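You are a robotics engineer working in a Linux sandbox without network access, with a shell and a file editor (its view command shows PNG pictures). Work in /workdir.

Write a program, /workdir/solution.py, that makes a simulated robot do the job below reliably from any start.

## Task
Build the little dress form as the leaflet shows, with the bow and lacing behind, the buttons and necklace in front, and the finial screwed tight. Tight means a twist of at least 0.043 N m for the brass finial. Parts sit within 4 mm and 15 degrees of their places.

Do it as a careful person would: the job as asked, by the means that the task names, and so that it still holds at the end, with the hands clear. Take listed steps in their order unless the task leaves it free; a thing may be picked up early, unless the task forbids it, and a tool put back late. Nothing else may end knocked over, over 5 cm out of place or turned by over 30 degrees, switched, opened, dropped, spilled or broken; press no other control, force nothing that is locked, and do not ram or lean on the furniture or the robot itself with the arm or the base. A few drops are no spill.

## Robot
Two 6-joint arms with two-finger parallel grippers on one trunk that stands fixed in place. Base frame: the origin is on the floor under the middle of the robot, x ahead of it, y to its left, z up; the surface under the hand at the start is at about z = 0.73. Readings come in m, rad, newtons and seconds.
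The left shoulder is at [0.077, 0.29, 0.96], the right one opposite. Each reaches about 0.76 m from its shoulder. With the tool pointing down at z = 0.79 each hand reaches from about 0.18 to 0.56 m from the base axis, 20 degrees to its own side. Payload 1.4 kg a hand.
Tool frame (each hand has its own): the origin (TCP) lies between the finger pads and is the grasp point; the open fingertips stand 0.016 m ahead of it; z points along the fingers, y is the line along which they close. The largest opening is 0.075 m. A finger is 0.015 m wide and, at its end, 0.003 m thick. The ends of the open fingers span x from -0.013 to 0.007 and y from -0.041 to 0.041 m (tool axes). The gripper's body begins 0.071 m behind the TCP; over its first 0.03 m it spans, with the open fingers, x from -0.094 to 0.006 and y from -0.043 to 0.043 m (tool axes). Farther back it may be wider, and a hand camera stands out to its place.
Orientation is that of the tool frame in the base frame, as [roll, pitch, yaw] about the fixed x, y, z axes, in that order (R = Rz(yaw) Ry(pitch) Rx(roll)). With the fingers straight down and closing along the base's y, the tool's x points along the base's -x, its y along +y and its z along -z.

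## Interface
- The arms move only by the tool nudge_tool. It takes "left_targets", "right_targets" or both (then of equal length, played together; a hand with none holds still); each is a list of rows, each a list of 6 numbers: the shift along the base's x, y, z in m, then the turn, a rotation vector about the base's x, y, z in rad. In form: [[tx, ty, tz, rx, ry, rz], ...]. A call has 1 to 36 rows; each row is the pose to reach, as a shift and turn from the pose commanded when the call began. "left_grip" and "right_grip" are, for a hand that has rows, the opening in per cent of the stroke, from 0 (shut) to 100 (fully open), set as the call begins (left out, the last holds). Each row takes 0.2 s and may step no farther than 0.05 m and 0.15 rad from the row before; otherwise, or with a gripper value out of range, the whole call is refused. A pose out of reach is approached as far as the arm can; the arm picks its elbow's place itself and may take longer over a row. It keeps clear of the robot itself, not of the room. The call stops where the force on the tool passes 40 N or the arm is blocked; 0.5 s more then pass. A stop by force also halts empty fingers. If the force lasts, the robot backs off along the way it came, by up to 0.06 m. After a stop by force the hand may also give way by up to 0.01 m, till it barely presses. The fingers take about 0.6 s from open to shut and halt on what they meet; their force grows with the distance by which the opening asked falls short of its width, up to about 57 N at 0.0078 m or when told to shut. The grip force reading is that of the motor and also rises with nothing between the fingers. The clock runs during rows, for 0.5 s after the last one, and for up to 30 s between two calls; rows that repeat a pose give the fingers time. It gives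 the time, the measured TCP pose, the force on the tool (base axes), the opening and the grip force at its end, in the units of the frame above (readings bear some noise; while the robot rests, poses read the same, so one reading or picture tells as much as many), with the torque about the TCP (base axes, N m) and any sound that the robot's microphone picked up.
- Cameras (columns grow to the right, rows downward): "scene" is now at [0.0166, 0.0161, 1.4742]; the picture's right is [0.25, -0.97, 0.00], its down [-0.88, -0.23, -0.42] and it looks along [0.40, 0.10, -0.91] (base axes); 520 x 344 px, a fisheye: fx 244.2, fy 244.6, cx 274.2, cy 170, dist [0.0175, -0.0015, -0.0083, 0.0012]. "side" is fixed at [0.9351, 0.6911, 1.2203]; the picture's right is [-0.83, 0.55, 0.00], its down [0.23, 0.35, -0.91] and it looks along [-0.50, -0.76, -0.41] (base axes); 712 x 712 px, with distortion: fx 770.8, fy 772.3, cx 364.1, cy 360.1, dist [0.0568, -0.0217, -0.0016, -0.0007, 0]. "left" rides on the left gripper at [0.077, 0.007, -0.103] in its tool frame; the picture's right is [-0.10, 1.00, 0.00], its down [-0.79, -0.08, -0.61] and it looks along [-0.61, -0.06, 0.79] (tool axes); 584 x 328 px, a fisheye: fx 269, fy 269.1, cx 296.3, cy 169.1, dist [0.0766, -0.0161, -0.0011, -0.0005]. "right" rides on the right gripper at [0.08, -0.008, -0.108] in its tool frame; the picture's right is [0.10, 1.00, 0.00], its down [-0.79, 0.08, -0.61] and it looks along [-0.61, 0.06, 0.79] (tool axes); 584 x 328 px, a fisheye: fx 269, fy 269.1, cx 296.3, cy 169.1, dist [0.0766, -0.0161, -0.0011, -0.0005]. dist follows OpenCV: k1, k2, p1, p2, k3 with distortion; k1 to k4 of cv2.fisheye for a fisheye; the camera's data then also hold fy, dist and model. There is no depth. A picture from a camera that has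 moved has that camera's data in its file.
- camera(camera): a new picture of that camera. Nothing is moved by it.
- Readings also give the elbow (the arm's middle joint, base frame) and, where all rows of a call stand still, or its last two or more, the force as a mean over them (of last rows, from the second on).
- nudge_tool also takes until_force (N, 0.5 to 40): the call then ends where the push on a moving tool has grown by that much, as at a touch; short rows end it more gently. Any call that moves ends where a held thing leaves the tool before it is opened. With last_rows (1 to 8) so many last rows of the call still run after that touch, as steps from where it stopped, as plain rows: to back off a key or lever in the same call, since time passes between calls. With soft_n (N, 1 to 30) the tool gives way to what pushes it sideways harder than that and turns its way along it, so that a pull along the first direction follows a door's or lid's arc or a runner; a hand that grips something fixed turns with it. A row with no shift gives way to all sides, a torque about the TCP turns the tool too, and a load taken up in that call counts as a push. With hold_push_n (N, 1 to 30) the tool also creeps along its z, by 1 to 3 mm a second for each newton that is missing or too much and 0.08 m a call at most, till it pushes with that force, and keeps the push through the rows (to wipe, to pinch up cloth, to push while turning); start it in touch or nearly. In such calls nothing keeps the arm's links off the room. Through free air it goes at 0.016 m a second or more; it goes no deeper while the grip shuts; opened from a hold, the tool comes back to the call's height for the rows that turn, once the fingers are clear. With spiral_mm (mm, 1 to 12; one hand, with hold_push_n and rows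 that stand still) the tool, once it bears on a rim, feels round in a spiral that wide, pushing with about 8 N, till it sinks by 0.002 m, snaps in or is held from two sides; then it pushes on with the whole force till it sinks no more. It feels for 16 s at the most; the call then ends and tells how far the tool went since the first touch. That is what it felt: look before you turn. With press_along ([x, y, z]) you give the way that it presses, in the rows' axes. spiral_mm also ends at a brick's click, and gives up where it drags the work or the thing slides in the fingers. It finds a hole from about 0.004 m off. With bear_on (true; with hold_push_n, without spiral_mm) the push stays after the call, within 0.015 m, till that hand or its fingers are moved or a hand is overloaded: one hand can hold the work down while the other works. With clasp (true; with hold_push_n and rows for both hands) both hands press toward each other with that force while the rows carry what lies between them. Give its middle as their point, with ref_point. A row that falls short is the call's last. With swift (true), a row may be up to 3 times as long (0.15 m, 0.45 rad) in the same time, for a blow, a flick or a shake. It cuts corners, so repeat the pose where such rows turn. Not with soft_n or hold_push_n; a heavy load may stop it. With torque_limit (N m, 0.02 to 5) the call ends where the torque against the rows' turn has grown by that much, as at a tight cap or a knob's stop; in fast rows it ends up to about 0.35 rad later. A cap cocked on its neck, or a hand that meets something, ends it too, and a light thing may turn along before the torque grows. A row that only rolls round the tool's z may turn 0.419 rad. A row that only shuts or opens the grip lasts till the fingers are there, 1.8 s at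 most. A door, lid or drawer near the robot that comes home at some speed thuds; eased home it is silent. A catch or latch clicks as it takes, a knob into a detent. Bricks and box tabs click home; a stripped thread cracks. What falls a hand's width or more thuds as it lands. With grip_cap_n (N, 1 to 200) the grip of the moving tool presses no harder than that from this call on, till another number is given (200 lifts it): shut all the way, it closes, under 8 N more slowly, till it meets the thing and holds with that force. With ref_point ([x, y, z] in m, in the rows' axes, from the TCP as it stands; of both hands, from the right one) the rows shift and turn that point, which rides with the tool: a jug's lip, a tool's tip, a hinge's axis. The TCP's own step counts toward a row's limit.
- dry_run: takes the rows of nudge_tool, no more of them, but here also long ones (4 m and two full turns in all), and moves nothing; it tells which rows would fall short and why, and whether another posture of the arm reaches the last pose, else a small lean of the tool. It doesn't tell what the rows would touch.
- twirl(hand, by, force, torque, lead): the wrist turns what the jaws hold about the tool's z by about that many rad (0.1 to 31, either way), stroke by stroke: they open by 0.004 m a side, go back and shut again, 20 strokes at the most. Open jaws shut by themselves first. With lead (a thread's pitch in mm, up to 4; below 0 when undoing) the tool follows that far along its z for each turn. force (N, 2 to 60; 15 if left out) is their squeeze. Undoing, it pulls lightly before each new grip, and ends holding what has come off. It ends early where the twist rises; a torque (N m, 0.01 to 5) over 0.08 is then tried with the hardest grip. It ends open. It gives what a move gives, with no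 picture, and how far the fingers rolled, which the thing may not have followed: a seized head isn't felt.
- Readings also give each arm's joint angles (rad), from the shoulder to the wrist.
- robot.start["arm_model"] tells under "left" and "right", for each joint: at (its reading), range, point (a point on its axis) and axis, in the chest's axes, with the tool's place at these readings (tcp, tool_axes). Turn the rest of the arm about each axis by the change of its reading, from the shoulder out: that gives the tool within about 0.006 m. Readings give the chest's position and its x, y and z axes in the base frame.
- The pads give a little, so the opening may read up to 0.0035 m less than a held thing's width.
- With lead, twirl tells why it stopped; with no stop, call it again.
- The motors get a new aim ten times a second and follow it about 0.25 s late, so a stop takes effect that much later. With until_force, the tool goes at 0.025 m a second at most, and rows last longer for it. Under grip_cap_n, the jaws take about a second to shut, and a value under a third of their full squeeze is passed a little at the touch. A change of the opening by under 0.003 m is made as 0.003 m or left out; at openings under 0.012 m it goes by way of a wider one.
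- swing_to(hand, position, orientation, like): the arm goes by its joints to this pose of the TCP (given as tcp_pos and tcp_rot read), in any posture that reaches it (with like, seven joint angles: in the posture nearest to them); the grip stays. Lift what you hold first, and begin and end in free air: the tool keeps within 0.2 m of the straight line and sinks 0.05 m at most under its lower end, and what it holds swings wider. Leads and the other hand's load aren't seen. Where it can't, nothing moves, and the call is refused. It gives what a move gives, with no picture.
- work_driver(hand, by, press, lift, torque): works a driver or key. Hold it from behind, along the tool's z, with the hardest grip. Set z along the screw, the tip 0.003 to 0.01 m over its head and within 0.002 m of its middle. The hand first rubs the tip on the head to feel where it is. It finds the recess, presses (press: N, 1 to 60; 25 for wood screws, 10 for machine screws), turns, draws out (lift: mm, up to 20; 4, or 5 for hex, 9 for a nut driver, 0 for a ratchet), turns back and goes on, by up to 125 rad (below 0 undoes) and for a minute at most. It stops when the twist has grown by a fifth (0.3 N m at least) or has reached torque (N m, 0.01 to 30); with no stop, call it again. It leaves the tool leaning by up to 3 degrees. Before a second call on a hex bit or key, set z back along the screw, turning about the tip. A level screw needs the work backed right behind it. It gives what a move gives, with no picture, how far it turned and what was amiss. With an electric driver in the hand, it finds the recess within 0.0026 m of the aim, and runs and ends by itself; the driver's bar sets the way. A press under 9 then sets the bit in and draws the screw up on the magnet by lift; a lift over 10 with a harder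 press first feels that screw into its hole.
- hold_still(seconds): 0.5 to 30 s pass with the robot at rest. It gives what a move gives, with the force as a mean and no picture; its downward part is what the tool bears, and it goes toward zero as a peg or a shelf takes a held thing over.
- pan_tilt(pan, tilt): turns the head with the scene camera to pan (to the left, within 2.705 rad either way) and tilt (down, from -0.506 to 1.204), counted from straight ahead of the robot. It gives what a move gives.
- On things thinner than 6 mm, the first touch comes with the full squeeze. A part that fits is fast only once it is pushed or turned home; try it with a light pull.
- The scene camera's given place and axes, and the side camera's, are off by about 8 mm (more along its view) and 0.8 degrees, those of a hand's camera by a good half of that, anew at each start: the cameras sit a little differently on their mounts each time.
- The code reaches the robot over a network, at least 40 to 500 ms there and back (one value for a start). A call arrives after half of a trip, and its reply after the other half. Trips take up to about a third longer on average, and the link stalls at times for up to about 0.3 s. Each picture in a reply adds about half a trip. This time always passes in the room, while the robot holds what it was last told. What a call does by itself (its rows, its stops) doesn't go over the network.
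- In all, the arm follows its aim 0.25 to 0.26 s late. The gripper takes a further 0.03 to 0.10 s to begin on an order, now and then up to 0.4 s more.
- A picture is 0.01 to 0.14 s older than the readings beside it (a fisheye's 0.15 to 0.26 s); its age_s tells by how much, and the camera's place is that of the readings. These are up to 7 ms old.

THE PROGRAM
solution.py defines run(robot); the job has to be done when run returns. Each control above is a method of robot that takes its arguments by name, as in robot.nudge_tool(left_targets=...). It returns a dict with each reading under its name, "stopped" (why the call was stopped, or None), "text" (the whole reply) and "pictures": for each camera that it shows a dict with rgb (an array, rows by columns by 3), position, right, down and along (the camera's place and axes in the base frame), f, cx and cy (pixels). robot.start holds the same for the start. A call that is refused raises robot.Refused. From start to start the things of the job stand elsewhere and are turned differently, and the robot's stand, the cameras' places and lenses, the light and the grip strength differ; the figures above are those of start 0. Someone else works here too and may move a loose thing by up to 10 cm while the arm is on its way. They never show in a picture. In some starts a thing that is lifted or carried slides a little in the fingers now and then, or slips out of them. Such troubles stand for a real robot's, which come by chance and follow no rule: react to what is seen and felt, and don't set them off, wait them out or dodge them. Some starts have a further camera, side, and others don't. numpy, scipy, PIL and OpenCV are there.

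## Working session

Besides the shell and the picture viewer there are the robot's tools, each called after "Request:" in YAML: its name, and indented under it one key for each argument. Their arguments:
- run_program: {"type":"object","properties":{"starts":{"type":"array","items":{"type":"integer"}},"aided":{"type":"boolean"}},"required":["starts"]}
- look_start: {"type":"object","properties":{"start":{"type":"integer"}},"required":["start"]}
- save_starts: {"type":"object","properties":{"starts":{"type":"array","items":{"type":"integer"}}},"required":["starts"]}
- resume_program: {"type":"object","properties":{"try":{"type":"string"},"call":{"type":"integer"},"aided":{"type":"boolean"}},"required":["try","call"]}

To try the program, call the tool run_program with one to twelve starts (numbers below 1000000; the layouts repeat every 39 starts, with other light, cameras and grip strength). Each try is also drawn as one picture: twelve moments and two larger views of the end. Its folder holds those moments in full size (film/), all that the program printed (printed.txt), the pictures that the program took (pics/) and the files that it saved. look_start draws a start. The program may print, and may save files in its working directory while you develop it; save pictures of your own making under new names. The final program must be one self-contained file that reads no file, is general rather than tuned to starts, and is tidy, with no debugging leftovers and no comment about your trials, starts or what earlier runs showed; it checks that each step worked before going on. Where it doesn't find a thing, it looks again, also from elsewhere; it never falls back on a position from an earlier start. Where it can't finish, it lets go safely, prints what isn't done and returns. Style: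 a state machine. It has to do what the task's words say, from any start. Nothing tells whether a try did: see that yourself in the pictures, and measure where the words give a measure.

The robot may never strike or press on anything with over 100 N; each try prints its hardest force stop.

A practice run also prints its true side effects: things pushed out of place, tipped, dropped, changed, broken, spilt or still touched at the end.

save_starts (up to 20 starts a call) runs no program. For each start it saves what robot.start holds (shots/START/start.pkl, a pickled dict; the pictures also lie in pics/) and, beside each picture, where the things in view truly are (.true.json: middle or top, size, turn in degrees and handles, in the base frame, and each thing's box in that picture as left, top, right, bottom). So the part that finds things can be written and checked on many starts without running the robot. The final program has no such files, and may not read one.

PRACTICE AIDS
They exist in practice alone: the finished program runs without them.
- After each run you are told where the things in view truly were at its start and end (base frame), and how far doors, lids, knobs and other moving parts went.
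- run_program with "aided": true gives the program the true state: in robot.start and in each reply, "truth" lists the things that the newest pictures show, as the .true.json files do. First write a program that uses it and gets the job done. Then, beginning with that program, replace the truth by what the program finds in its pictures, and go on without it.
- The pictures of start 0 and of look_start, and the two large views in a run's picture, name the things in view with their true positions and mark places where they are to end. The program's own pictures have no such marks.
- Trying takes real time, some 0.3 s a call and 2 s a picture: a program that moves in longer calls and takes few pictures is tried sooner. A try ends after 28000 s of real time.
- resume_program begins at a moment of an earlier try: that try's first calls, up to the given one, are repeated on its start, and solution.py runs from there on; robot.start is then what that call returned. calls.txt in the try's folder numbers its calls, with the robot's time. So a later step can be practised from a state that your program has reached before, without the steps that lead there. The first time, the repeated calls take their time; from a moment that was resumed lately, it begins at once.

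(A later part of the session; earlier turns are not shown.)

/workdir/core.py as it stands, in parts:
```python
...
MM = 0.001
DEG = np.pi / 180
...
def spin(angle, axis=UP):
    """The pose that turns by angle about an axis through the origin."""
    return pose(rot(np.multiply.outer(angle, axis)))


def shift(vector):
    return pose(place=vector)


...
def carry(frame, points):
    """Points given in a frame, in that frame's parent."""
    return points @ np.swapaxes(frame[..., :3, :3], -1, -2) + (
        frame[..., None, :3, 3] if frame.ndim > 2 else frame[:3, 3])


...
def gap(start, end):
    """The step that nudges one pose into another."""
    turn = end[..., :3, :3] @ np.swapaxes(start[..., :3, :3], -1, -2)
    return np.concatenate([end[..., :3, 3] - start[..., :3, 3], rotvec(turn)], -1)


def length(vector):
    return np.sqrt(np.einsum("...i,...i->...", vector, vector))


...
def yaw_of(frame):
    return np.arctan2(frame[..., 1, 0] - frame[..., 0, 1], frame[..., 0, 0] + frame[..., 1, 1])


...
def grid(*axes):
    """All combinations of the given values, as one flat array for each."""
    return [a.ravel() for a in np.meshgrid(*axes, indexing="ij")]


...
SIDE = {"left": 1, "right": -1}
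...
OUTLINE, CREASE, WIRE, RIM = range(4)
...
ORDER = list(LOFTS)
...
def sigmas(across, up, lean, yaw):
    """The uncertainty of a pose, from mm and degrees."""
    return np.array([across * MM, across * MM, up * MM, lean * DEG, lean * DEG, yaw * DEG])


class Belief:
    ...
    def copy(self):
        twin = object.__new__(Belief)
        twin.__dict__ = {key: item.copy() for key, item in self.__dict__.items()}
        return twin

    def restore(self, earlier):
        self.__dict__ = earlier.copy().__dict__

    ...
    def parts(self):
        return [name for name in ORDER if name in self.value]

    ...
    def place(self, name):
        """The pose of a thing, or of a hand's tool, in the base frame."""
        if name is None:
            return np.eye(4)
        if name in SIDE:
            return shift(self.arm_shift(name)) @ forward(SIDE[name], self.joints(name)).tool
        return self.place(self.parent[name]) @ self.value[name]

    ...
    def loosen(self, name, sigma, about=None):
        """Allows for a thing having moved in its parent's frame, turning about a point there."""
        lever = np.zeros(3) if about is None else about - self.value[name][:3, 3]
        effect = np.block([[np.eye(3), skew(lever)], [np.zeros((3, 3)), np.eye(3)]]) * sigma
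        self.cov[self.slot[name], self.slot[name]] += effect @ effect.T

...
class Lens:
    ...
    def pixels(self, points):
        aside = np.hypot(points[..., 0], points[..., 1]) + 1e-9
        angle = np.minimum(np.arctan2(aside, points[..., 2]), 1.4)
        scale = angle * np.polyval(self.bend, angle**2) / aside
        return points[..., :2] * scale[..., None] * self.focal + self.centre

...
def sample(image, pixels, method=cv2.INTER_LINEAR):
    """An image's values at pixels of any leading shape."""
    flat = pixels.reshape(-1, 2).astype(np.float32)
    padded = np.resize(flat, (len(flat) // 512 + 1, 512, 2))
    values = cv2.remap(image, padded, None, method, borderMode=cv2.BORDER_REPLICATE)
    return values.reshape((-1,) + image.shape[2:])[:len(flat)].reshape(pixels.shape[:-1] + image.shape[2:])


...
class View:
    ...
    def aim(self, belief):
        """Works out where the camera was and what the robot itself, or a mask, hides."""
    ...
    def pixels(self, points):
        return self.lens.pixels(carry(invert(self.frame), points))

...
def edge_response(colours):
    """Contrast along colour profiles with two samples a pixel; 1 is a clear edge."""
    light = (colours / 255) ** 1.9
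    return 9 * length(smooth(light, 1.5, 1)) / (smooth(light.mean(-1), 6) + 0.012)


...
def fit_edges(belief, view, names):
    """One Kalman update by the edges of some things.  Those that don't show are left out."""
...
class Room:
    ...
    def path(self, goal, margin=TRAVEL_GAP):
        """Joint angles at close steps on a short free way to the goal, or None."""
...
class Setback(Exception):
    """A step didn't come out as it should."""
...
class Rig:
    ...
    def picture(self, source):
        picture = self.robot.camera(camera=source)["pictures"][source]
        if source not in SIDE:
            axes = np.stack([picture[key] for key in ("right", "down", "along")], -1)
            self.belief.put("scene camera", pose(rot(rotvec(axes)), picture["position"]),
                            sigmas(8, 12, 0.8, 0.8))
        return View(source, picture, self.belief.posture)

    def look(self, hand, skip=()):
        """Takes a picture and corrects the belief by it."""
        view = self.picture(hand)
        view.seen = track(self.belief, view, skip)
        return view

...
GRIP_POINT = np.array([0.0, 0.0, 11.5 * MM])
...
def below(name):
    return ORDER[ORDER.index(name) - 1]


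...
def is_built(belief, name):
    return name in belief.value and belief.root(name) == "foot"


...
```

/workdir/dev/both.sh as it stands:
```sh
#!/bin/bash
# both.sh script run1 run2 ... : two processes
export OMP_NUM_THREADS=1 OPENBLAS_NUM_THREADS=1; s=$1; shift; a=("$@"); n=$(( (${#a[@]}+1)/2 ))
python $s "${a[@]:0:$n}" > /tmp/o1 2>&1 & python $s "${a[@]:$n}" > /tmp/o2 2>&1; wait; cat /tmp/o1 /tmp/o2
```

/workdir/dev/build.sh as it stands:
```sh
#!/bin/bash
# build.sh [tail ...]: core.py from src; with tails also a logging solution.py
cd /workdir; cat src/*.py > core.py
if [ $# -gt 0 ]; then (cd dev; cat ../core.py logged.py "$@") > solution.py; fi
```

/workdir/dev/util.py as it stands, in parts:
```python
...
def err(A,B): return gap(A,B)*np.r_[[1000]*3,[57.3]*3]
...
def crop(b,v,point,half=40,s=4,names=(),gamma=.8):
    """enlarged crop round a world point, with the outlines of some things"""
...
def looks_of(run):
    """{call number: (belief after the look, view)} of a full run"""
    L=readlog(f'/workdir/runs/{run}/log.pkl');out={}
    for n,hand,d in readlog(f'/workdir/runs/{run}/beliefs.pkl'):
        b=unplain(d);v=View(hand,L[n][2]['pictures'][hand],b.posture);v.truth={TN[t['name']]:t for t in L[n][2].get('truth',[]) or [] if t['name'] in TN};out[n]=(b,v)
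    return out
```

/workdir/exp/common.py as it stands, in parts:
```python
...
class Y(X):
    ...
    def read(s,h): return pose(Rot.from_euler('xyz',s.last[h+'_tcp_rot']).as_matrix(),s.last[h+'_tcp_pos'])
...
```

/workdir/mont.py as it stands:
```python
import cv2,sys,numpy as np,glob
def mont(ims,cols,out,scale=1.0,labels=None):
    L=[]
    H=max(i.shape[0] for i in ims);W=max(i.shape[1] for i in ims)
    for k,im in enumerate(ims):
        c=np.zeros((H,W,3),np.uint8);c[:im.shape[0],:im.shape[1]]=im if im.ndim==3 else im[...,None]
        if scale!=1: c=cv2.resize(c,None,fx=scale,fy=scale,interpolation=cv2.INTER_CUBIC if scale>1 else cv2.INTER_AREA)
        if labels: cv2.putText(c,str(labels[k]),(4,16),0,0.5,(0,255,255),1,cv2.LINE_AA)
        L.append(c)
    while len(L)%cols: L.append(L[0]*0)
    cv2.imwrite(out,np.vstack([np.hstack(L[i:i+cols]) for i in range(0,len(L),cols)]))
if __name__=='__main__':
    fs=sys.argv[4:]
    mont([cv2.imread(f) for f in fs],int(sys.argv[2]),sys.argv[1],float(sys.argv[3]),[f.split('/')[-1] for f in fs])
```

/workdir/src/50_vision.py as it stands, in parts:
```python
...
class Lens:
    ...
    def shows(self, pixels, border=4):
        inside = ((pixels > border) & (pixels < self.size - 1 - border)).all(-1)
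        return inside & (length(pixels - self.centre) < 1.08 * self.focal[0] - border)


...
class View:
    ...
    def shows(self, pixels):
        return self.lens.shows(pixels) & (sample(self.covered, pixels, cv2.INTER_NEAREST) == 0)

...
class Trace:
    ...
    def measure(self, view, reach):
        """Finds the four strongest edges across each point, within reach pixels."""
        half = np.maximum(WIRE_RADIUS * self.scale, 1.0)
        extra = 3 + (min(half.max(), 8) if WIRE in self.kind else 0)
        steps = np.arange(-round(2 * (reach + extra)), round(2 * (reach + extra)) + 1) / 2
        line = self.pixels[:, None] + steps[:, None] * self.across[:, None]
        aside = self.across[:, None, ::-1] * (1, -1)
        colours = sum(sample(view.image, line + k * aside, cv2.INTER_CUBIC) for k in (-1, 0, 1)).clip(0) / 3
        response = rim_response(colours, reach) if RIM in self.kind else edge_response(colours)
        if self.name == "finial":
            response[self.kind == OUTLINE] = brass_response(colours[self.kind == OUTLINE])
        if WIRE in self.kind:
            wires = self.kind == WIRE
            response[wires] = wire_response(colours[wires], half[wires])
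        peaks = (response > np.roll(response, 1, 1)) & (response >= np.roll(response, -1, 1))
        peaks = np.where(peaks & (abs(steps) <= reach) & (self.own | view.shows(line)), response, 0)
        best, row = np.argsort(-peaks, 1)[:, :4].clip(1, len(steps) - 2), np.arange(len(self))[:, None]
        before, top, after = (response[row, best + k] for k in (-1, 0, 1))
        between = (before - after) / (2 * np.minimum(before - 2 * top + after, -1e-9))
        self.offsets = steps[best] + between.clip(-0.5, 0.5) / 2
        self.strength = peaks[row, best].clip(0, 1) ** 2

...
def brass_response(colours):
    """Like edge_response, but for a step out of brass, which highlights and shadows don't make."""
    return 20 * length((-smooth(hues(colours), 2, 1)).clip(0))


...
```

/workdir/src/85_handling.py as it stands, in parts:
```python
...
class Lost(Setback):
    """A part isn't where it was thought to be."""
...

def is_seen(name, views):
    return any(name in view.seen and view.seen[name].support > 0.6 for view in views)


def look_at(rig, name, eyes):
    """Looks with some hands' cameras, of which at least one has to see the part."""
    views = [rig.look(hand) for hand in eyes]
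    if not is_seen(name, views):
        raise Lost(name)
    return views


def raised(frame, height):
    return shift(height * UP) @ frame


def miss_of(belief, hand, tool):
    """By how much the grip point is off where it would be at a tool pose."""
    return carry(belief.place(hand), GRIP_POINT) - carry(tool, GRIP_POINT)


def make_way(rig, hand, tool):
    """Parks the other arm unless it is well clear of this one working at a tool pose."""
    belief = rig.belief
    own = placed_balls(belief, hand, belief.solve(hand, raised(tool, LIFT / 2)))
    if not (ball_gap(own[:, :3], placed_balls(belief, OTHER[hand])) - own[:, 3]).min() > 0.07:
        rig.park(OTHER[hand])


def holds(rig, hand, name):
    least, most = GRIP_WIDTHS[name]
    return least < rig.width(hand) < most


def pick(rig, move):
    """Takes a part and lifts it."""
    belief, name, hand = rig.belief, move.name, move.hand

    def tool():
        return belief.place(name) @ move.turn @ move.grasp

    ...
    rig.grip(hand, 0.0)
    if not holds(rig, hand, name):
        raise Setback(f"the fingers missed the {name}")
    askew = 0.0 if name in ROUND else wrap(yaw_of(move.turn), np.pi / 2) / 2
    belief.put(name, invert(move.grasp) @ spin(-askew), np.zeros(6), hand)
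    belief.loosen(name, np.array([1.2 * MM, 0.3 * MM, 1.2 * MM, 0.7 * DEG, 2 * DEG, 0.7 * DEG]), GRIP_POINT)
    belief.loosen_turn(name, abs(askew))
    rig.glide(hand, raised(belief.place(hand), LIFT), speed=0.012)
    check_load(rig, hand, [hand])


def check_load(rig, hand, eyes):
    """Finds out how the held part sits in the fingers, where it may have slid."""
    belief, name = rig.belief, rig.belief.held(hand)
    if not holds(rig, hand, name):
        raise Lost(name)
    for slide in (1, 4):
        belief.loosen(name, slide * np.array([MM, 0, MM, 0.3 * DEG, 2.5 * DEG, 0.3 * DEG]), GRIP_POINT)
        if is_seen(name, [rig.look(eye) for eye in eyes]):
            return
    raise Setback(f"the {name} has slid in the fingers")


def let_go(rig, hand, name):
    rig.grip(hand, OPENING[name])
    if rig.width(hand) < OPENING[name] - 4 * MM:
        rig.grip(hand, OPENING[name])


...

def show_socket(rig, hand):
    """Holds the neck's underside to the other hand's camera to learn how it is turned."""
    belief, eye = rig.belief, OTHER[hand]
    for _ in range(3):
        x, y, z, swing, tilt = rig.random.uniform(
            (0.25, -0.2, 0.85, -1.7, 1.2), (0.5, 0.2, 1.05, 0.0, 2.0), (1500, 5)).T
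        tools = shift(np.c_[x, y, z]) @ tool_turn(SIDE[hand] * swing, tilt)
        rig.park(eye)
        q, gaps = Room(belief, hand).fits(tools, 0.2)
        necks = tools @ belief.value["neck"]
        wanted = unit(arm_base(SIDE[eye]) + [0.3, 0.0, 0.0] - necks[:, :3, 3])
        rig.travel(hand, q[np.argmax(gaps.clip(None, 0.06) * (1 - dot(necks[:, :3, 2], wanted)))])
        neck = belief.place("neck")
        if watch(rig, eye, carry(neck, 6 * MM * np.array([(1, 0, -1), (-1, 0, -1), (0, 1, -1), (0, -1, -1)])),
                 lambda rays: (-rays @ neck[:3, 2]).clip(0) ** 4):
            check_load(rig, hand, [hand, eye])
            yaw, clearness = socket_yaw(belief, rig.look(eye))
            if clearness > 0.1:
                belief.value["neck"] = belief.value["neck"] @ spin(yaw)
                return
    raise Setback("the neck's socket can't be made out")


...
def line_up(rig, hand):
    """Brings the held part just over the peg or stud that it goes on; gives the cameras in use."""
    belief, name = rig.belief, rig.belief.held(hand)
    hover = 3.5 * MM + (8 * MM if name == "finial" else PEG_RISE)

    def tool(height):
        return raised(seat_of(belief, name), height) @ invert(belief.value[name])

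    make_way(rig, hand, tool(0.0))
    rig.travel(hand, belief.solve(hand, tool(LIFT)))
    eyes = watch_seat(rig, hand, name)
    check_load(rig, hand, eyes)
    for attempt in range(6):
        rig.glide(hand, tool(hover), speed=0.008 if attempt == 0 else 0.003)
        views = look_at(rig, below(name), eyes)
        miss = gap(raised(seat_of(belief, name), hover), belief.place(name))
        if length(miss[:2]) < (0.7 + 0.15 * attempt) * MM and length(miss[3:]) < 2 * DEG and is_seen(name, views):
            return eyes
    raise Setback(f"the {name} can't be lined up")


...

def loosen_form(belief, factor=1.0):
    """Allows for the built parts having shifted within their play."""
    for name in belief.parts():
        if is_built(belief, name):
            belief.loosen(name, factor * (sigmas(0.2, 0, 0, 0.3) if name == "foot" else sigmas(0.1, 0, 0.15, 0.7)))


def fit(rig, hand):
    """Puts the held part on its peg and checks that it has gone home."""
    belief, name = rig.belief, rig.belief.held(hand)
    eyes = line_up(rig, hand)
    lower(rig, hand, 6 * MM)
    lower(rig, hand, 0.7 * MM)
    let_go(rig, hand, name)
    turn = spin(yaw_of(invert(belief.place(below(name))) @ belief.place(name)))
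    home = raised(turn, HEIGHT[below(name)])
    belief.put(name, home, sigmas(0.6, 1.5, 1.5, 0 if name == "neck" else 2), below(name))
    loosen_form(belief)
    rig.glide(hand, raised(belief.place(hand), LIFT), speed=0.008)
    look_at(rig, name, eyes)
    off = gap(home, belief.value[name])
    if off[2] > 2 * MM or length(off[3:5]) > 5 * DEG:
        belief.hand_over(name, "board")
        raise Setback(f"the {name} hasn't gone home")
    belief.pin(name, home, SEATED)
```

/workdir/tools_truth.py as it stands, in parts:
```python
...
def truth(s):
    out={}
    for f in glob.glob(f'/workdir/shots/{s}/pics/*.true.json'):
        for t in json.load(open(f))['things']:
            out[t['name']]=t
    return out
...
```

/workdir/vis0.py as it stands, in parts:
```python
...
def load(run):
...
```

View /workdir/runs/027_start1/film.png

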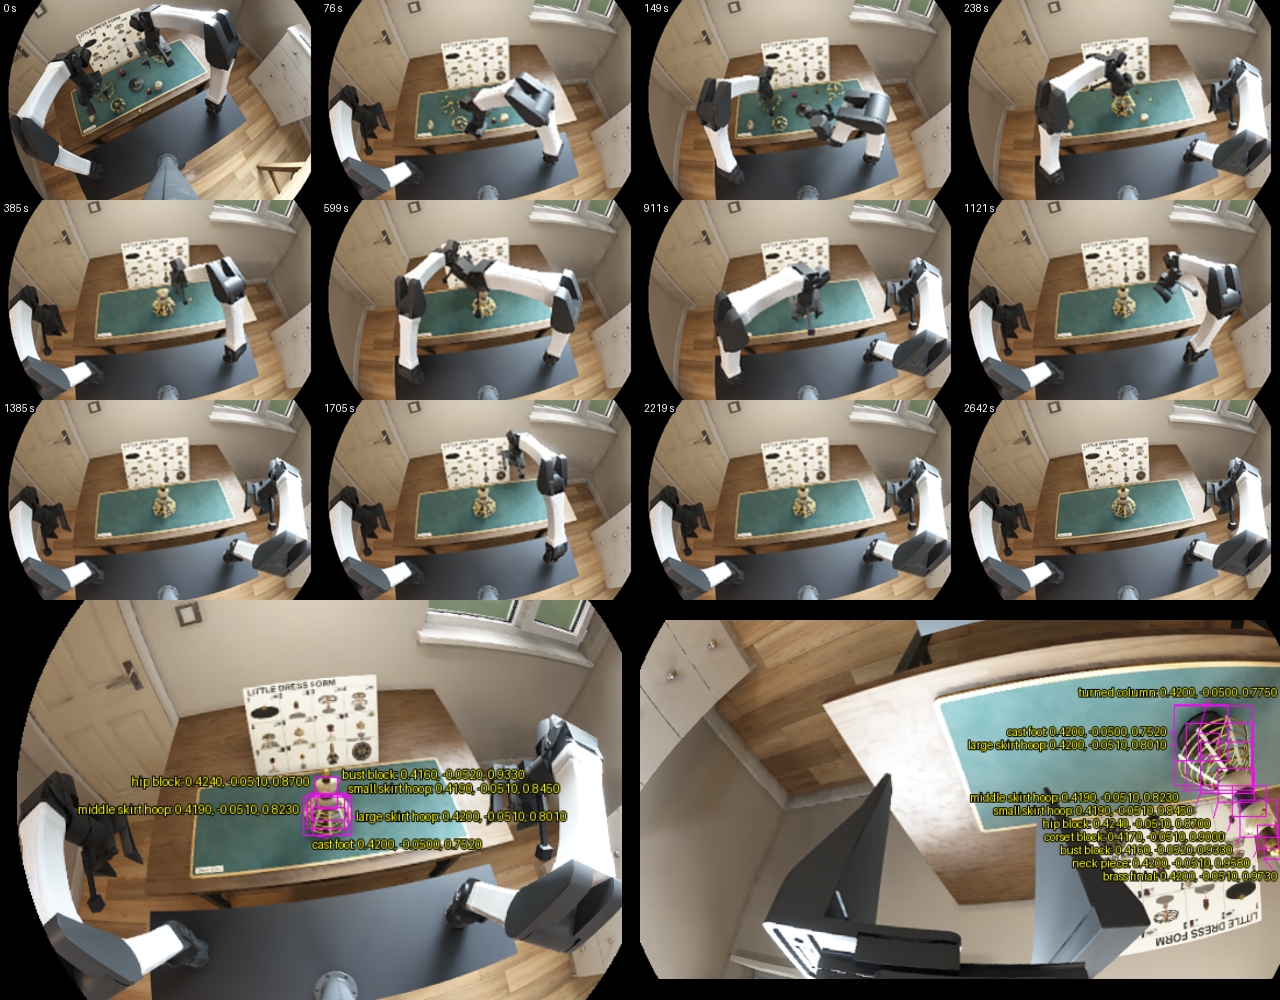

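```bash
cd /workdir; export OMP_NUM_THREADS=1 OPENBLAS_NUM_THREADS=1; awk -F'[][ ]' '($2>=38&&$2<=53)||($2>=304&&$2<=330)' runs/027_start1/notes.txt | cut -c1-230; cat > /tmp/a.py <<'E'
import sys; sys.path.insert(0,'/workdir/dev')
from util import *
def readlog(path,most=10**9):
    L=[]
    with open(path,'rb') as f:
        while len(L)<most:
            try: L.append(pickle.load(f))
            except EOFError: break
    return L
L=readlog('/workdir/runs/027_start1/log.pkl',345)
with open('/workdir/runs/027_start1/log.pkl','wb') as f:
    for x in L: pickle.dump(x,f)
B=[x for x in readlog('/workdir/runs/027_start1/beliefs.pkl') if x[0]<345]
with open('/workdir/runs/027_start1/beliefs.pkl','wb') as f:
    for x in B: pickle.dump(x,f)
K=looks_of('027_start1')
ims=[]
for n in (41,42,43,46,47,49,50,76):
    b,v=K[n];ims.append(crop(b,v,b.place('neck')[:3,3],40,4,['neck','bust'] if n not in(43,76) else []))
    t=v.truth.get('neck');print(n,t and (t['yaw'],t['tilt']),yaw_of(b.place('neck'))*57.3)
for n in sorted(K):
    if 322<n<330:
        b,v=K[n];ims.append(crop(b,v,b.place('finial')[:3,3],40,4,['neck','bust','finial']));print(n)
ims+= [ims[0]*0]*(-len(ims)%4)
cv2.imwrite('/tmp/a.png',np.vstack([np.hstack(ims[i:i+4]) for i in range(0,len(ims),4)]))
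E
python /tmp/a.py; ls runs/027_start1/pics | wc -l; df -h /workdir | tail -1
```

```text
[38 t394 c3] look r boa:0.83/0.65/85 lar:0.71/0.49/106 mid:0.64/0.44/74 nec:0.95/0.56/56 || foo(9.6,-2.0,0.8|-1|0/0) cor(10.7,-1.6,-0.2|1|0/0) bus(10.7,-2.7,-0.3|1|0/0) nec(11.3,-0.9,-1.1|-31|1/0)
[38 t394 c3] STATE fit 
[39 t402 c4] travel r off [-0.   0.   0.1 -0.1  0.2  0.2]
[40 t406 c5] travel l off [ 0.1 -0.   0.2 -0.4  0.1  0.2]
[40 t406 c5] watch True
[41 t406 c5] look r nec:0.95/0.62/57 || foo(9.6,-2.0,0.8|-1|0/0) cor(10.7,-1.6,-0.2|1|0/0) bus(10.7,-2.7,-0.3|1|0/0) nec(11.0,-2.0,3.3|31|68/68)
[42 t406 c5] look l lef:0.98/0.88/109 bus:0.93/0.70/24 nec:0.74/0.32/25 || foo(9.6,-2.0,0.8|-1|0/0) cor(10.7,-1.6,-0.2|1|0/0) bus(10.7,-2.7,-0.3|1|0/0) nec(9.6,-1.2,4.0|32|68/68)
[43 t406 c5] look l lef:0.98/0.88/109 bus:0.94/0.75/24 nec:0.70/0.38/26 || foo(9.6,-2.0,0.8|-1|0/0) cor(10.7,-1.6,-0.2|1|0/0) bus(10.7,-2.7,-0.3|1|0/0) nec(9.3,-1.1,3.9|32|68/68)
[43 t406 c5] socket 30.00220984178252 0.3047043
[44 t412 c5] travel r off [ 0.3 -0.1  0.1 -0.4  0.3  0.1]
[45 t416 c5] travel l off [-0.2 -0.3  0.3 -0.2 -0.5 -0.3]
[45 t416 c5] watch True
[46 t416 c5] look r boa:0.99/0.94/113 sma:0.84/0.60/8 cor:0.85/0.55/49 bus:0.95/0.67/120 nec:0.92/0.70/56 || foo(9.5,-1.9,0.8|-1|0/0) cor(10.6,-1.6,-0.2|2|1/0) bus(10.7,-2.8,-0.3|1|0/0) nec(11.8,1.2,-3.2|-1|1/2)
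[47 t416 c6] look l lef:0.98/0.92/109 boa:1.00/0.98/28 cor:0.95/0.71/9 bus:0.93/0.67/74 nec:0.47/0.10/32 || foo(9.6,-1.9,0.8|-1|0/0) cor(10.6,-1.5,-0.2|2|1/0) bus(10.7,-2.8,-0.3|1|0/0) nec(11.8,1.2,-3.2|-1|1/2)
[48 t418 c6] glide r miss [-0.9 -0.3 -0.7] [-0.1 -0.1 -0.2]
[49 t418 c6] look r boa:0.97/0.92/98 lar:0.60/0.24/26 cor:0.89/0.66/78 bus:0.92/0.63/122 nec:0.94/0.71/58 || foo(9.6,-1.9,0.8|-1|0/0) cor(10.6,-1.5,-0.2|2|1/0) bus(10.7,-2.8,-0.4|1|0/0) nec(11.6,0.2,-2.3|-1|1/1)
[50 t418 c6] look l lef:0.98/0.92/109 boa:1.00/0.98/28 cor:0.95/0.70/9 bus:0.96/0.67/74 nec:0.33/0.11/33 || foo(9.6,-1.9,0.8|-1|0/0) cor(10.6,-1.5,-0.2|2|1/0) bus(10.7,-2.8,-0.4|1|0/0) nec(11.6,0.2,-2.3|-1|1/1)
[51 t421 c6] glide r miss [1.5 0.8 2.3] [ 0.5 -0.3 -0.1]
[52 t422 c6] glide r miss [7.4 6.2 6.9] [ 1.7 -1.9  0.2]
[52 t422 c6] STATE recover the neck doesn't go on @lower:1997 < fit:2012 < fit:2316 < g:2419
[53 t424 c6] glide r miss [-0.5 -0.3 -2.2] [-0.2  0.6  0. ]
[53 t424 c6] STATE decide 
[53 t424 c6] STATE put_aside 
[304 t824 c28] glide r miss [ 0.2 -0.7  0.2] [-0.1 -0.2 -0. ]
[305 t824 c28] look l lef:0.99/0.94/107 boa:0.64/0.46/90 || foo(9.2,-1.5,0.8|-1|0/0) bus(12.1,0.9,-0.6|-31|0/0) nec(10.2,-0.4,-1.6|-33|1/0) fin(10.3,-0.3,-1.0|24|2/0)
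[305 t824 c28] twist [-6.  -4.6 -5.2 -5.4 -4.6 -7.9 -4.7 -5.5] wind 5.3 thread -0.5 [('cas', -90.0), ('lar', 168.0), ('mid', 163.0), ('sma', -112.0), ('bus', -128.0), ('nec', 137.0)]
[306 t827 c28] glide r miss [ 1.7 -1.3 -0.2] [ 0.  -0.2 -0.1]
[306 t827 c28] STATE inspect 
[307 t828 c28] travel l off [ 0.  -0.   0.1 -0.1  0.  -0. ]
[307 t828 c28] watch True
[308 t828 c28] look l lef:0.99/0.94/107 boa:0.63/0.46/91 || foo(9.1,-1.5,0.8|-1|0/0) bus(10.5,-1.0,-0.6|-1|0/0) nec(10.2,-1.5,-1.6|-2|1/0) fin(10.2,-1.4,-1.0|-35|2/0)
[308 t828 c29] twist [-5.5 -5.2 -5.3 -5.3 -2.  -9.3 -3.  -5.8] wind 5.3 thread -0.5 [('cas', -90.0), ('lar', 168.0), ('mid', 163.0), ('sma', -112.0), ('bus', -128.0), ('nec', 137.0)]
[308 t828 c29] STATE straighten 
[309 t834 c29] travel l off [-0.1 -0.1  0.1 -0.  -0.5 -0.4]
[310 t838 c29] travel r off [-0.  -0.1 -0.1  0.  -0.4 -0.5]
[311 t843 c29] travel l off [ 0.  -0.2  0.3 -0.1  0.1  0.1]
[311 t843 c29] watch True
[312 t843 c29] look l lef:1.00/0.95/107 boa:0.67/0.41/80 bus:0.97/0.87/68 nec:0.95/0.78/28 fin:0.35/0.26/38 || foo(9.3,-2.5,0.8|-1|0/0) bus(10.4,-1.3,-0.6|1|0/0) nec(10.1,-1.7,-1.6|0|1/0) fin(10.0,-1.5,-1.1|-33|2/0)
[313 t843 c29] look r rig:0.93/0.78/109 boa:1.00/0.98/62 bus:0.84/0.60/61 nec:0.97/0.67/61 fin:0.71/0.38/85 || foo(9.3,-2.6,0.8|-1|0/0) bus(10.4,-1.6,-0.6|0|0/0) nec(10.3,-1.6,-1.6|-1|1/0) fin(10.3,-1.5,-1.1|-34|2/0)
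[314 t846 c29] glide r miss [-0.3  0.3  0.2] [0.  0.2 0.3]
[315 t846 c29] look l lef:1.00/0.95/107 boa:0.70/0.43/80 bus:0.97/0.86/69 nec:0.94/0.75/27 fin:0.47/0.30/38 || foo(9.4,-2.7,0.8|-1|0/0) bus(10.5,-1.6,-0.6|0|0/0) nec(10.4,-1.6,-1.6|-1|1/0) fin(10.4,-1.5,-1.1|-34|2/0)
[316 t846 c29] look r rig:0.94/0.80/109 boa:1.00/0.97/102 bus:0.90/0.64/96 nec:0.96/0.55/61 fin:0.79/0.41/83 || foo(9.4,-2.7,0.8|-1|0/0) bus(10.5,-1.6,-0.6|-1|0/0) nec(10.4,-1.7,-1.6|-2|1/0) fin(10.3,-1.7,-1.1|-35|2/0)
[317 t848 c29] glide r miss [ 0.6 -0.9  1.5] [ 0.1 -0.   0.1]
[318 t848 c30] look r rig:0.95/0.82/109 boa:1.00/0.95/103 bus:0.88/0.62/98 nec:0.94/0.51/60 fin:0.64/0.35/73 || foo(9.4,-2.5,0.8|-1|0/0) bus(10.5,-1.7,-0.6|-2|0/0) nec(10.4,-1.8,-1.6|-3|1/0) fin(10.3,-1.8,-1.0|-36|2/0)
[319 t850 c30] grip r 0 -> 16.5
[320 t856 c30] glide r miss [ 1.2 -0.6 -0.6] [-0.1 -0.2 -0.1]
[321 t857 c30] grip r 28 -> 27.4
[322 t859 c30] glide r miss [ 1.2  0.4 -0.5] [ 0.1 -0.1  0.1]
[323 t859 c30] look l lef:0.99/0.94/107 boa:0.62/0.43/79 || foo(9.4,-2.5,0.8|-1|0/0) bus(11.5,2.3,-0.6|-43|0/0) nec(10.4,-0.8,-1.6|43|1/0) fin(10.3,-0.9,-1.0|10|2/0)
[323 t859 c30] twist [-4.9  5.7  3.3 -6.7 -0.2  2.6  3.7 -5.4] wind 1.3 thread -0.5 [('cas', -90.0), ('lar', 180.0), ('mid', -177.0), ('sma', -86.0), ('bus', -87.0), ('nec', -179.0)]
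[323 t859 c30] STATE inspect 
[324 t861 c30] travel l off [-0.   0.1 -0.1  0.2  0.  -0.1]
[324 t861 c30] watch True
[325 t861 c30] look l lef:0.99/0.93/107 boa:0.67/0.43/80 || foo(9.4,-2.7,0.8|-1|0/0) bus(10.9,-1.3,-0.6|-1|0/0) nec(10.6,-2.1,-1.6|-4|1/0) fin(10.7,-2.3,-1.0|-37|2/0)
[325 t861 c30] twist [-5.1  6.   3.3 -6.8  8.2 -3.3  1.2 -5.4] wind 1.3 thread -0.5 [('cas', -90.0), ('lar', 180.0), ('mid', -177.0), ('sma', -86.0), ('bus', -87.0), ('nec', -179.0)]
[325 t861 c30] STATE straighten 
[326 t863 c30] travel r off [-0.1  0.2 -0.1 -0.   0.  -0.3]
[327 t864 c31] travel l off [ 0.  -0.  -0.2  0.3  0.  -0. ]
[327 t864 c31] watch True
[328 t864 c31] look l lef:0.99/0.94/107 boa:0.68/0.43/79 bus:0.97/0.81/71 nec:0.98/0.79/28 fin:0.37/0.33/39 || foo(9.3,-2.7,0.8|-1|0/0) bus(11.1,-1.4,-0.6|-1|0/0) nec(10.7,-2.1,-1.6|-4|1/0) fin(10.8,-2.2,-1.0|-38|2/0)
[329 t864 c31] look r rig:0.94/0.77/109 boa:0.98/0.94/57 bus:0.94/0.67/56 nec:0.93/0.57/64 fin:0.58/0.41/86 || foo(9.3,-2.6,0.8|-1|0/0) bus(11.0,-1.4,-0.6|-1|0/0) nec(10.6,-2.1,-1.6|-5|1/0) fin(10.7,-2.4,-1.0|-38|1/0)
[329 t864 c31] STATE recover the finial isn't where it was expected @look_at:1810 < come:2089 < settle:2185 < straighten:2344 < g:2419
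[329 t864 c31] STATE decide 
[329 t864 c31] STATE search 
[330 t869 c31] travel r off [ 0.   0.3 -0.2 -0.2  0.1  0.3]
41 (131.0, 68) 72.18737061582843
42 (131.0, 68) 72.59986009163993
43 (131.0, 68) 72.67682157042218
46 (90.0, 2) -91.34617851804248
47 (90.0, 2) -91.34022616322179
49 (90.0, 1) -91.38070444275034
50 (90.0, 1) -91.37872587302496
76 (-179.0, 62) 83.20578755506082
323
325
328
329
976
/dev/vda        252G  4.4G   77G   6% /
```

View /tmp/a.png

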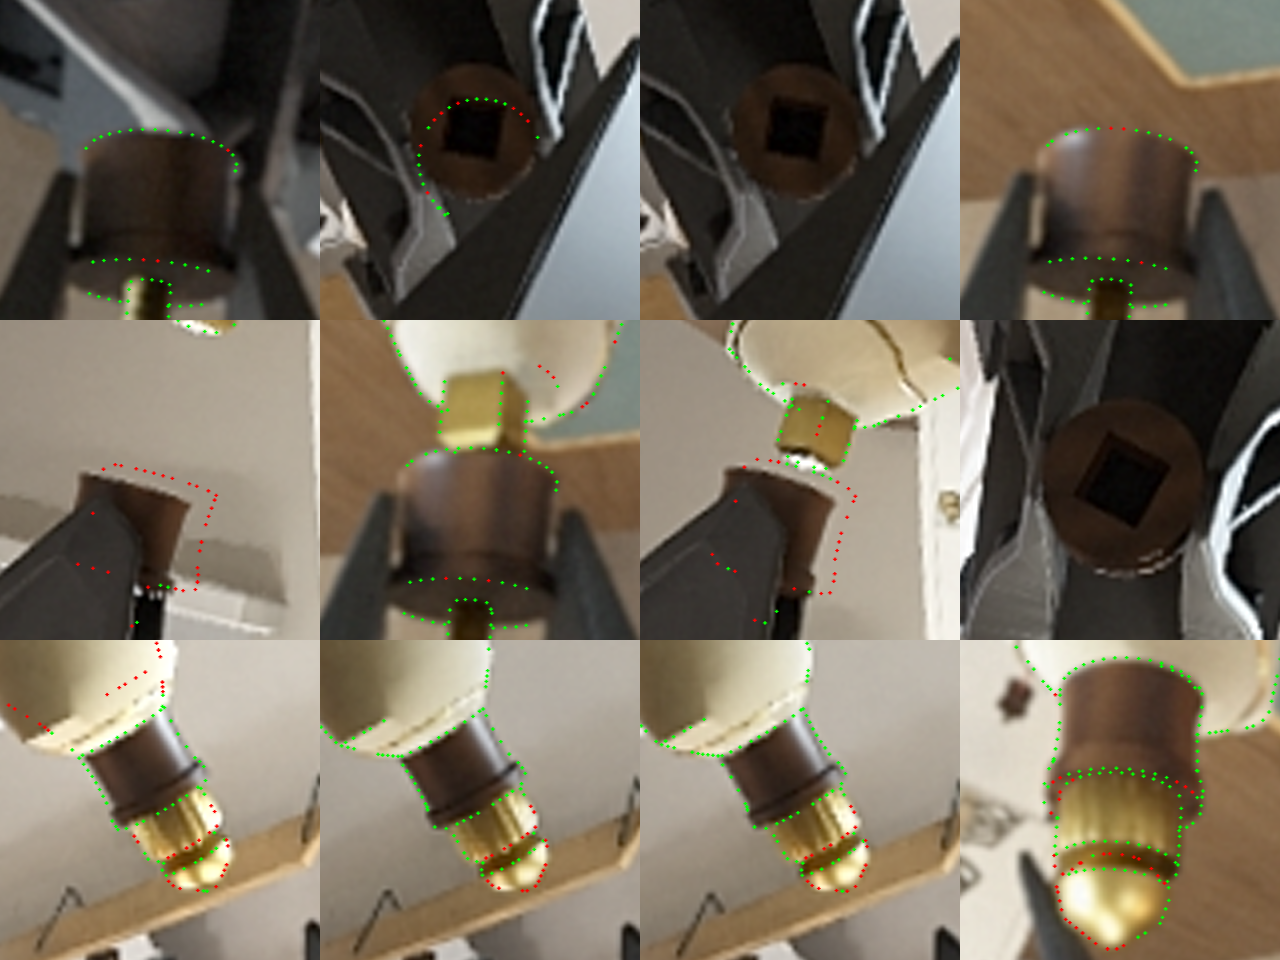

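```bash
cd /workdir; export OMP_NUM_THREADS=1 OPENBLAS_NUM_THREADS=1; rm runs/027_start1/pics/0[5-9]* runs/027_start1/pics/1* 2>/dev/null; cat > dev/ed.py <<'E'
def sub(f,a,b):
    f='/workdir/src/'+f;s=open(f).read();assert s.count(a)==1,(f,a,s.count(a));open(f,'w').write(s.replace(a,b))
def between(f,a,z,b):
    """replaces from the start of a up to (not including) z"""
    f='/workdir/src/'+f;s=open(f).read();assert s.count(a)==1,(f,a,s.count(a));i=s.index(a);j=s.index(z,i+1) if z else len(s);open(f,'w').write(s[:i]+b+s[j:])
E
cat > /tmp/a.py <<'E'
import sys; sys.path.insert(0,'/workdir/dev')
from util import *
K=looks_of('027_start1')
def socket_yaw(belief, view):
    along, way = grid(np.linspace(-0.8, 0.8, 5), np.arange(4) * np.pi / 2)
    square = carry(spin(way), np.c_[0 * way + 1, along, 0 * way][:, None])[:, 0]
    x, y = grid(*[np.arange(-9, 9.1, 0.4) * MM] * 2)
    yaws, logs = np.arange(-45, 45, 1.5) * DEG, np.log(cv2.GaussianBlur(view.image[..., 0], (0, 0), 0.6) + 5)
    best = []
    for yaw in yaws:
        frames = belief.place("neck") @ shift(np.c_[x, y, 0 * x]) @ spin(yaw)
        inner, outer = (sample(logs, view.pixels(carry(frames, square * half))) for half in (4 * MM, 5.9 * MM))
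        s=(outer - inner).mean(-1) - (outer - inner).std(-1)
        best.append((s.max(),x[s.argmax()],y[s.argmax()]))
    best=np.array(best)
    return yaws[np.argmax(best[:,0])]*57.3, best[:,0].max(), best[:,0].min(),best[np.argmax(best[:,0]),1:]*1000
for n0,n in ((41,42),(41,43),(74,75),(74,76)):
    b=K[n0][0];v=K[n][1];v.aim(b);t=time.time();print(socket_yaw(b,v),time.time()-t)
old=core.brass_response
for k in (0,.5,.6,.7):
    core.brass_response=lambda c:np.maximum(old(c),k*np.tanh(edge_response(c)))
    o=[]
    for n in [n for n in K if 'finial' in K[n][1].truth and (n in(94,96,98,100,103,107,108,110,111,118,120,126) or n>311) and n<330]:
        b,v=K[n];b=b.copy();b.loosen('finial',sigmas(1,.5,1,0));F=b.place('finial');s=fit_edges(b,v,['finial']).get('finial')
        if s: o.append(f'{n}:{s.support:.2f}/{s.closeness:.2f}/{length(gap(F,b.place("finial"))[:3])*1000:.1f}')
    print(k,' '.join(o))
E
python /tmp/a.py; awk -F'[][ ]' '($2>=73&&$2<=77)' runs/027_start1/notes.txt | cut -c1-230
```

```text
(np.float64(31.502320333871648), np.float64(0.8314636945724487), np.float64(0.31417518854141235), array([-5.,  1.])) 0.3313558101654053
(np.float64(31.502320333871648), np.float64(0.8061543703079224), np.float64(0.30748632550239563), array([-5.,  1.])) 0.33092427253723145
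(np.float64(13.500994428802136), np.float64(0.7062802314758301), np.float64(0.22700467705726624), array([-3.8, -0.2])) 0.3351912498474121
(np.float64(13.500994428802136), np.float64(0.7102634906768799), np.float64(0.2238500714302063), array([-3.8, -0.2])) 0.33683228492736816
0 94:0.80/0.57/1.0 96:0.86/0.56/0.9 98:0.81/0.43/0.5 100:0.81/0.36/0.3 103:0.91/0.60/0.5 107:0.89/0.72/0.3 108:0.74/0.43/0.4 110:0.84/0.68/0.4 111:0.69/0.40/0.3 118:0.88/0.63/0.8 120:0.87/0.58/0.9 126:0.90/0.60/0.5 312:0.34/0.31/0.0 313:0.70/0.42/0.1 315:0.47/0.35/0.0 316:0.74/0.36/0.7 318:0.64/0.32/1.0 323:0.36/0.29/0.0 325:0.36/0.32/0.0 328:0.38/0.38/0.0 329:0.61/0.37/0.5
0.5 94:0.83/0.56/0.9 96:0.87/0.57/1.1 98:0.81/0.43/0.6 100:0.81/0.36/0.3 103:0.93/0.64/1.2 107:0.90/0.73/0.5 108:0.72/0.42/0.3 110:0.89/0.67/0.2 111:0.73/0.40/0.4 118:0.91/0.62/1.1 120:0.89/0.59/0.8 126:0.93/0.64/0.7 312:0.69/0.38/0.3 313:0.79/0.42/0.1 315:0.77/0.42/0.2 316:0.75/0.36/0.7 318:0.64/0.32/0.8 323:0.73/0.41/1.2 325:0.70/0.41/0.2 328:0.70/0.43/0.2 329:0.72/0.45/0.2
0.6 94:0.85/0.57/0.9 96:0.87/0.57/1.1 98:0.81/0.43/0.6 100:0.81/0.36/0.3 103:0.94/0.64/1.2 107:0.90/0.73/0.6 108:0.74/0.41/0.4 110:0.90/0.67/0.2 111:0.74/0.43/0.3 118:0.92/0.62/1.1 120:0.90/0.57/0.8 126:0.93/0.64/0.7 312:0.74/0.43/0.3 313:0.78/0.43/0.0 315:0.82/0.46/0.2 316:0.76/0.37/0.6 318:0.68/0.33/0.7 323:0.80/0.45/1.1 325:0.76/0.45/0.2 328:0.77/0.48/0.2 329:0.77/0.47/0.0
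0.7 94:0.85/0.57/0.9 96:0.87/0.57/1.2 98:0.81/0.43/0.6 100:0.81/0.37/0.2 103:0.91/0.62/0.8 107:0.91/0.74/0.2 108:0.76/0.42/0.6 110:0.93/0.70/0.1 111:0.75/0.43/0.3 118:0.92/0.63/0.9 120:0.89/0.58/0.8 126:0.92/0.62/0.6 312:0.82/0.49/0.3 313:0.80/0.43/0.1 315:0.86/0.51/0.3 316:0.78/0.42/0.4 318:0.69/0.34/0.7 323:0.85/0.50/1.0 325:0.79/0.50/0.2 328:0.82/0.51/0.3 329:0.80/0.49/0.1
[73 t465 c9] travel l off [ 0.  -0.3 -0.  -0.4  0.2  0.5]
[73 t465 c9] watch True
[74 t465 c9] look r nec:0.96/0.66/55 || foo(9.6,-1.9,0.8|-1|0/0) cor(10.6,-2.5,-0.2|2|1/0) bus(9.7,-2.8,-0.4|1|0/0) nec(9.2,-0.8,1.7|-7|63/62)
[75 t465 c9] look l lef:0.99/0.89/109 nec:0.80/0.45/70 || foo(9.6,-1.9,0.8|-1|0/0) cor(10.6,-2.5,-0.2|2|1/0) bus(9.7,-2.8,-0.4|1|0/0) nec(9.1,-1.3,-1.3|-8|62/62)
[76 t465 c9] look l lef:0.99/0.89/109 nec:0.81/0.47/63 || foo(9.6,-1.9,0.8|-1|0/0) cor(10.6,-2.5,-0.2|2|1/0) bus(9.7,-2.8,-0.4|1|0/0) nec(9.0,-1.1,-1.4|-8|63/62)
[76 t465 c9] socket 17.501289074373137 0.38938344
[77 t469 c9] travel r off [-0.  -0.2  0.1  0.  -0.5  0. ]
```

```bash
cd /workdir; export OMP_NUM_THREADS=1 OPENBLAS_NUM_THREADS=1; awk -F'[][ ]' '($2>=79&&$2<=86)' runs/027_start1/notes.txt | grep -o "nec([^)]*)"; cd dev; python - <<'E'
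from ed import *
sub('50_vision.py','''            response[self.kind == OUTLINE] = brass_response(colours[self.kind == OUTLINE])
''','''            outline = self.kind == OUTLINE
            response[outline] = np.maximum(brass_response(colours[outline]), 0.6 * np.tanh(response[outline]))
''')
between('85_handling.py','def is_seen','def raised','''def is_seen(name, views):
    return any(name in view.seen and view.seen[name].support > 0.6 for view in views)


def least_support(name, views):
    """How well the least sure of the views that should show a part bears its pose out."""
    return min((view.seen[name].support for view in views if name in view.seen and view.seen[name].points > 14),
               default=1.0)


def allow_slide(belief, name, factor):
    belief.loosen(name, factor * np.array([MM, 0, MM, 0.3 * DEG, 2.5 * DEG, 0.3 * DEG]), GRIP_POINT)


def loosen_form(belief, factor=1.0):
    """Allows for the built parts having shifted within their play."""
    for name in belief.parts():
        if is_built(belief, name):
            belief.loosen(name, factor * (sigmas(0.2, 0, 0, 0.3) if name == "foot" else sigmas(0.1, 0, 0.15, 0.7)))


def fit_again(belief, name, views):
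    """Fits a part anew with more doubt if a view doesn't bear it out; keeps what fits better."""
    before = least_support(name, views)
    if before > 0.6:
        return
    trial, names = belief.copy(), [name]
    if belief.parent[name] in SIDE:
        allow_slide(trial, name, 4)
    elif belief.parent[name] in ORDER:
        loosen_form(trial, 6)
        names = [each for each in belief.parts() if is_built(belief, each)]
    else:
        trial.loosen(name, sigmas(5, 0, 0, 0 if name == "neck" else 8))
    again = [copy.copy(view) for view in views]
    for view in again:
        view.seen = view.seen | fit_edges(trial, view, names)
    if least_support(name, again) > max(before + 0.15, 0.7):
        belief.restore(trial)
        views[:] = again


def look_at(rig, name, eyes):
    """Looks with some hands' cameras, of which at least one has to see the part."""
    views = [rig.look(hand) for hand in eyes]
    for each in dict.fromkeys([name, *filter(None, map(rig.belief.held, eyes))]):
        fit_again(rig.belief, each, views)
    if not is_seen(name, views):
        raise Lost(name)
    return views


''')
between('85_handling.py','''def loosen_form(belief, factor=1.0):
    """Allows for the built parts having shifted within their play."""
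    for name in belief.parts():
        if is_built(belief, name):
            belief.loosen(name, factor * (sigmas(0.2, 0, 0, 0.3) if name == "foot" else sigmas(0.1, 0, 0.15, 0.7)))


def fit(rig''','def fit(rig','')
between('85_handling.py','''    for slide in (1, 4):''','def let_go','''    allow_slide(belief, name, 1.5)
    views = [rig.look(eye) for eye in eyes]
    fit_again(belief, name, views)
    if not is_seen(name, views):
        raise Setback(f"the {name} has slid in the fingers")


''')
between('85_handling.py','def socket_yaw','def show_socket','''def socket_yaw(belief, view):
    """How the square hole in the neck's underside is turned, and how clearly it shows."""
    along, way = grid(np.linspace(-0.8, 0.8, 5), np.arange(4) * np.pi / 2)
    square = carry(spin(way), np.c_[0 * way + 1, along, 0 * way][:, None])[:, 0]
    x, y = grid(*[np.arange(-10, 10, 0.4) * MM] * 2)
    places = belief.place("neck") @ shift(np.c_[x, y, 0 * x])
    reds = np.log(cv2.GaussianBlur(view.image[..., 0], (0, 0), 0.6) + 5)
    yaws, scores = np.arange(-45, 45, 1.5) * DEG, []
    view.aim(belief)
    for yaw in yaws:
        inner, outer = (sample(reds, view.pixels(carry(places @ spin(yaw), half * MM * square))) for half in (4, 5.9))
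        scores.append(((outer - inner).mean(-1) - (outer - inner).std(-1)).max())
    return np.angle(np.sum(np.square(scores) ** 2 * np.exp(4j * yaws))) / 4, np.ptp(scores)


''')
sub('85_handling.py','''            check_load(rig, hand, [hand, eye])
            yaw, clearness = socket_yaw(belief, rig.look(eye))
            if clearness > 0.1:''','''            check_load(rig, hand, [hand])
            yaw, clearness = socket_yaw(belief, rig.picture(eye))
            if clearness > 0.15:''')
sub('85_handling.py','''        views = look_at(rig, below(name), eyes)
''','''        allow_slide(belief, name, 0.4)
        views = look_at(rig, below(name), eyes)
''')
E
cd ..; bash dev/build.sh; cat > /tmp/a.py <<'E'
import sys; sys.path.insert(0,'/workdir/dev')
from util import *
K=looks_of('027_start1')
for n0,n in ((41,42),(41,43),(74,75),(74,76)):
    b=K[n0][0];v=K[n][1];y,c=socket_yaw(b,v);print(y*57.3,c)
b=K[47][0].copy();V=[K[46][1],K[47][1]]
for v in V: v.seen=fit_edges(b.copy(),v,['neck'])
print([v.seen for v in V]);F=b.place('neck');fit_again(b,'neck',V);print([v.seen for v in V],err(F,b.place('neck')))
E
python /tmp/a.py; cd dev; bash both.sh t_find.py $(ls ../runs | grep "^02[34]_") | grep -o "^02.*\|fin .*\|[a-z]* MISSING...." | paste -s -d' ' | sed 's/ 02/\n02/g'
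```

```text
nec(11.0,-0.8,-2.8|3|1/0)
nec(10.5,-2.6,-1.2|3|1/0)
nec(10.4,-1.5,-1.1|3|0/0)
nec(10.4,-2.0,-0.7|3|0/0)
nec(10.1,-2.2,-1.0|3|0/0)
nec(10.1,-2.3,-0.5|3|0/0)
30.620414739996182 0.5227471
30.206959151078358 0.47959787
14.604066601147137 0.5182431
15.11106963773608 0.5240695
[{'neck': Sighting(support=np.float64(0.9237659797046485), closeness=np.float64(0.698005869469445), points=56, share=np.float64(0.5714285714285714))}, {'neck': Sighting(support=np.float64(0.4732283859155427), closeness=np.float64(0.10054395745164793), points=32, share=np.float64(0.6530612244897959))}]
[{'neck': Sighting(support=np.float64(0.9263315480401577), closeness=np.float64(0.6828220062807819), points=57, share=np.float64(0.5816326530612245))}, {'neck': Sighting(support=np.float64(0.8258350839606893), closeness=np.float64(0.5829851472367347), points=32, share=np.float64(0.6530612244897959))}] [-1.85 -3.53  2.15 -0.03 -0.76 -0.36]
023_start0 1.3 0.9 9.0 fin 0.53/o0.36/f0.53 1.3mm lean85/90 dy1
023_start1 1.2 0.7 10.4 fin 0.53/f0.39 1.1mm lean89/90 dy-0
024_start10 1.3 0.8 10.9 fin 0.55/f0.32 0.6mm lean90/90 dy3
024_start16 1.3 0.8 9.4 fin 0.58 2.3mm lean88/90 dy-1
024_start17 1.3 0.8 9.9 fin 0.54/f0.35 1.8mm lean89/90 dy1
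024_start19 1.2 0.7 9.6 fin 0.56/f0.35 0.7mm lean88/90 dy-0
024_start23 1.3 0.8 10.9 fin 0.67/f0.31 1.4mm lean89/90 dy1
024_start27 1.3 0.8 9.4 fin 0.45/f0.40 0.5mm lean95/98 dy0
024_start29 1.3 0.8 9.8 fin 0.54 0.5mm lean0/0 dy-28
024_start32 3.5 0.9 9.4 fin 0.54/f0.32 1.1mm lean90/90 dy-2
024_start36 1.3 0.8 10.4 fin 0.54/f0.43 0.3mm lean0/0 dy-68
024_start5 1.3 0.8 9.6 fin 0.49/f0.41 1.6mm lean0/0 dy-58
024_start6 1.3 0.8 9.9 fin 0.52/o0.30/f0.43 0.8mm lean90/90 dy1
024_start7 3.8 0.9 11.3 fin 0.61 1.3mm lean87/90 dy3
```

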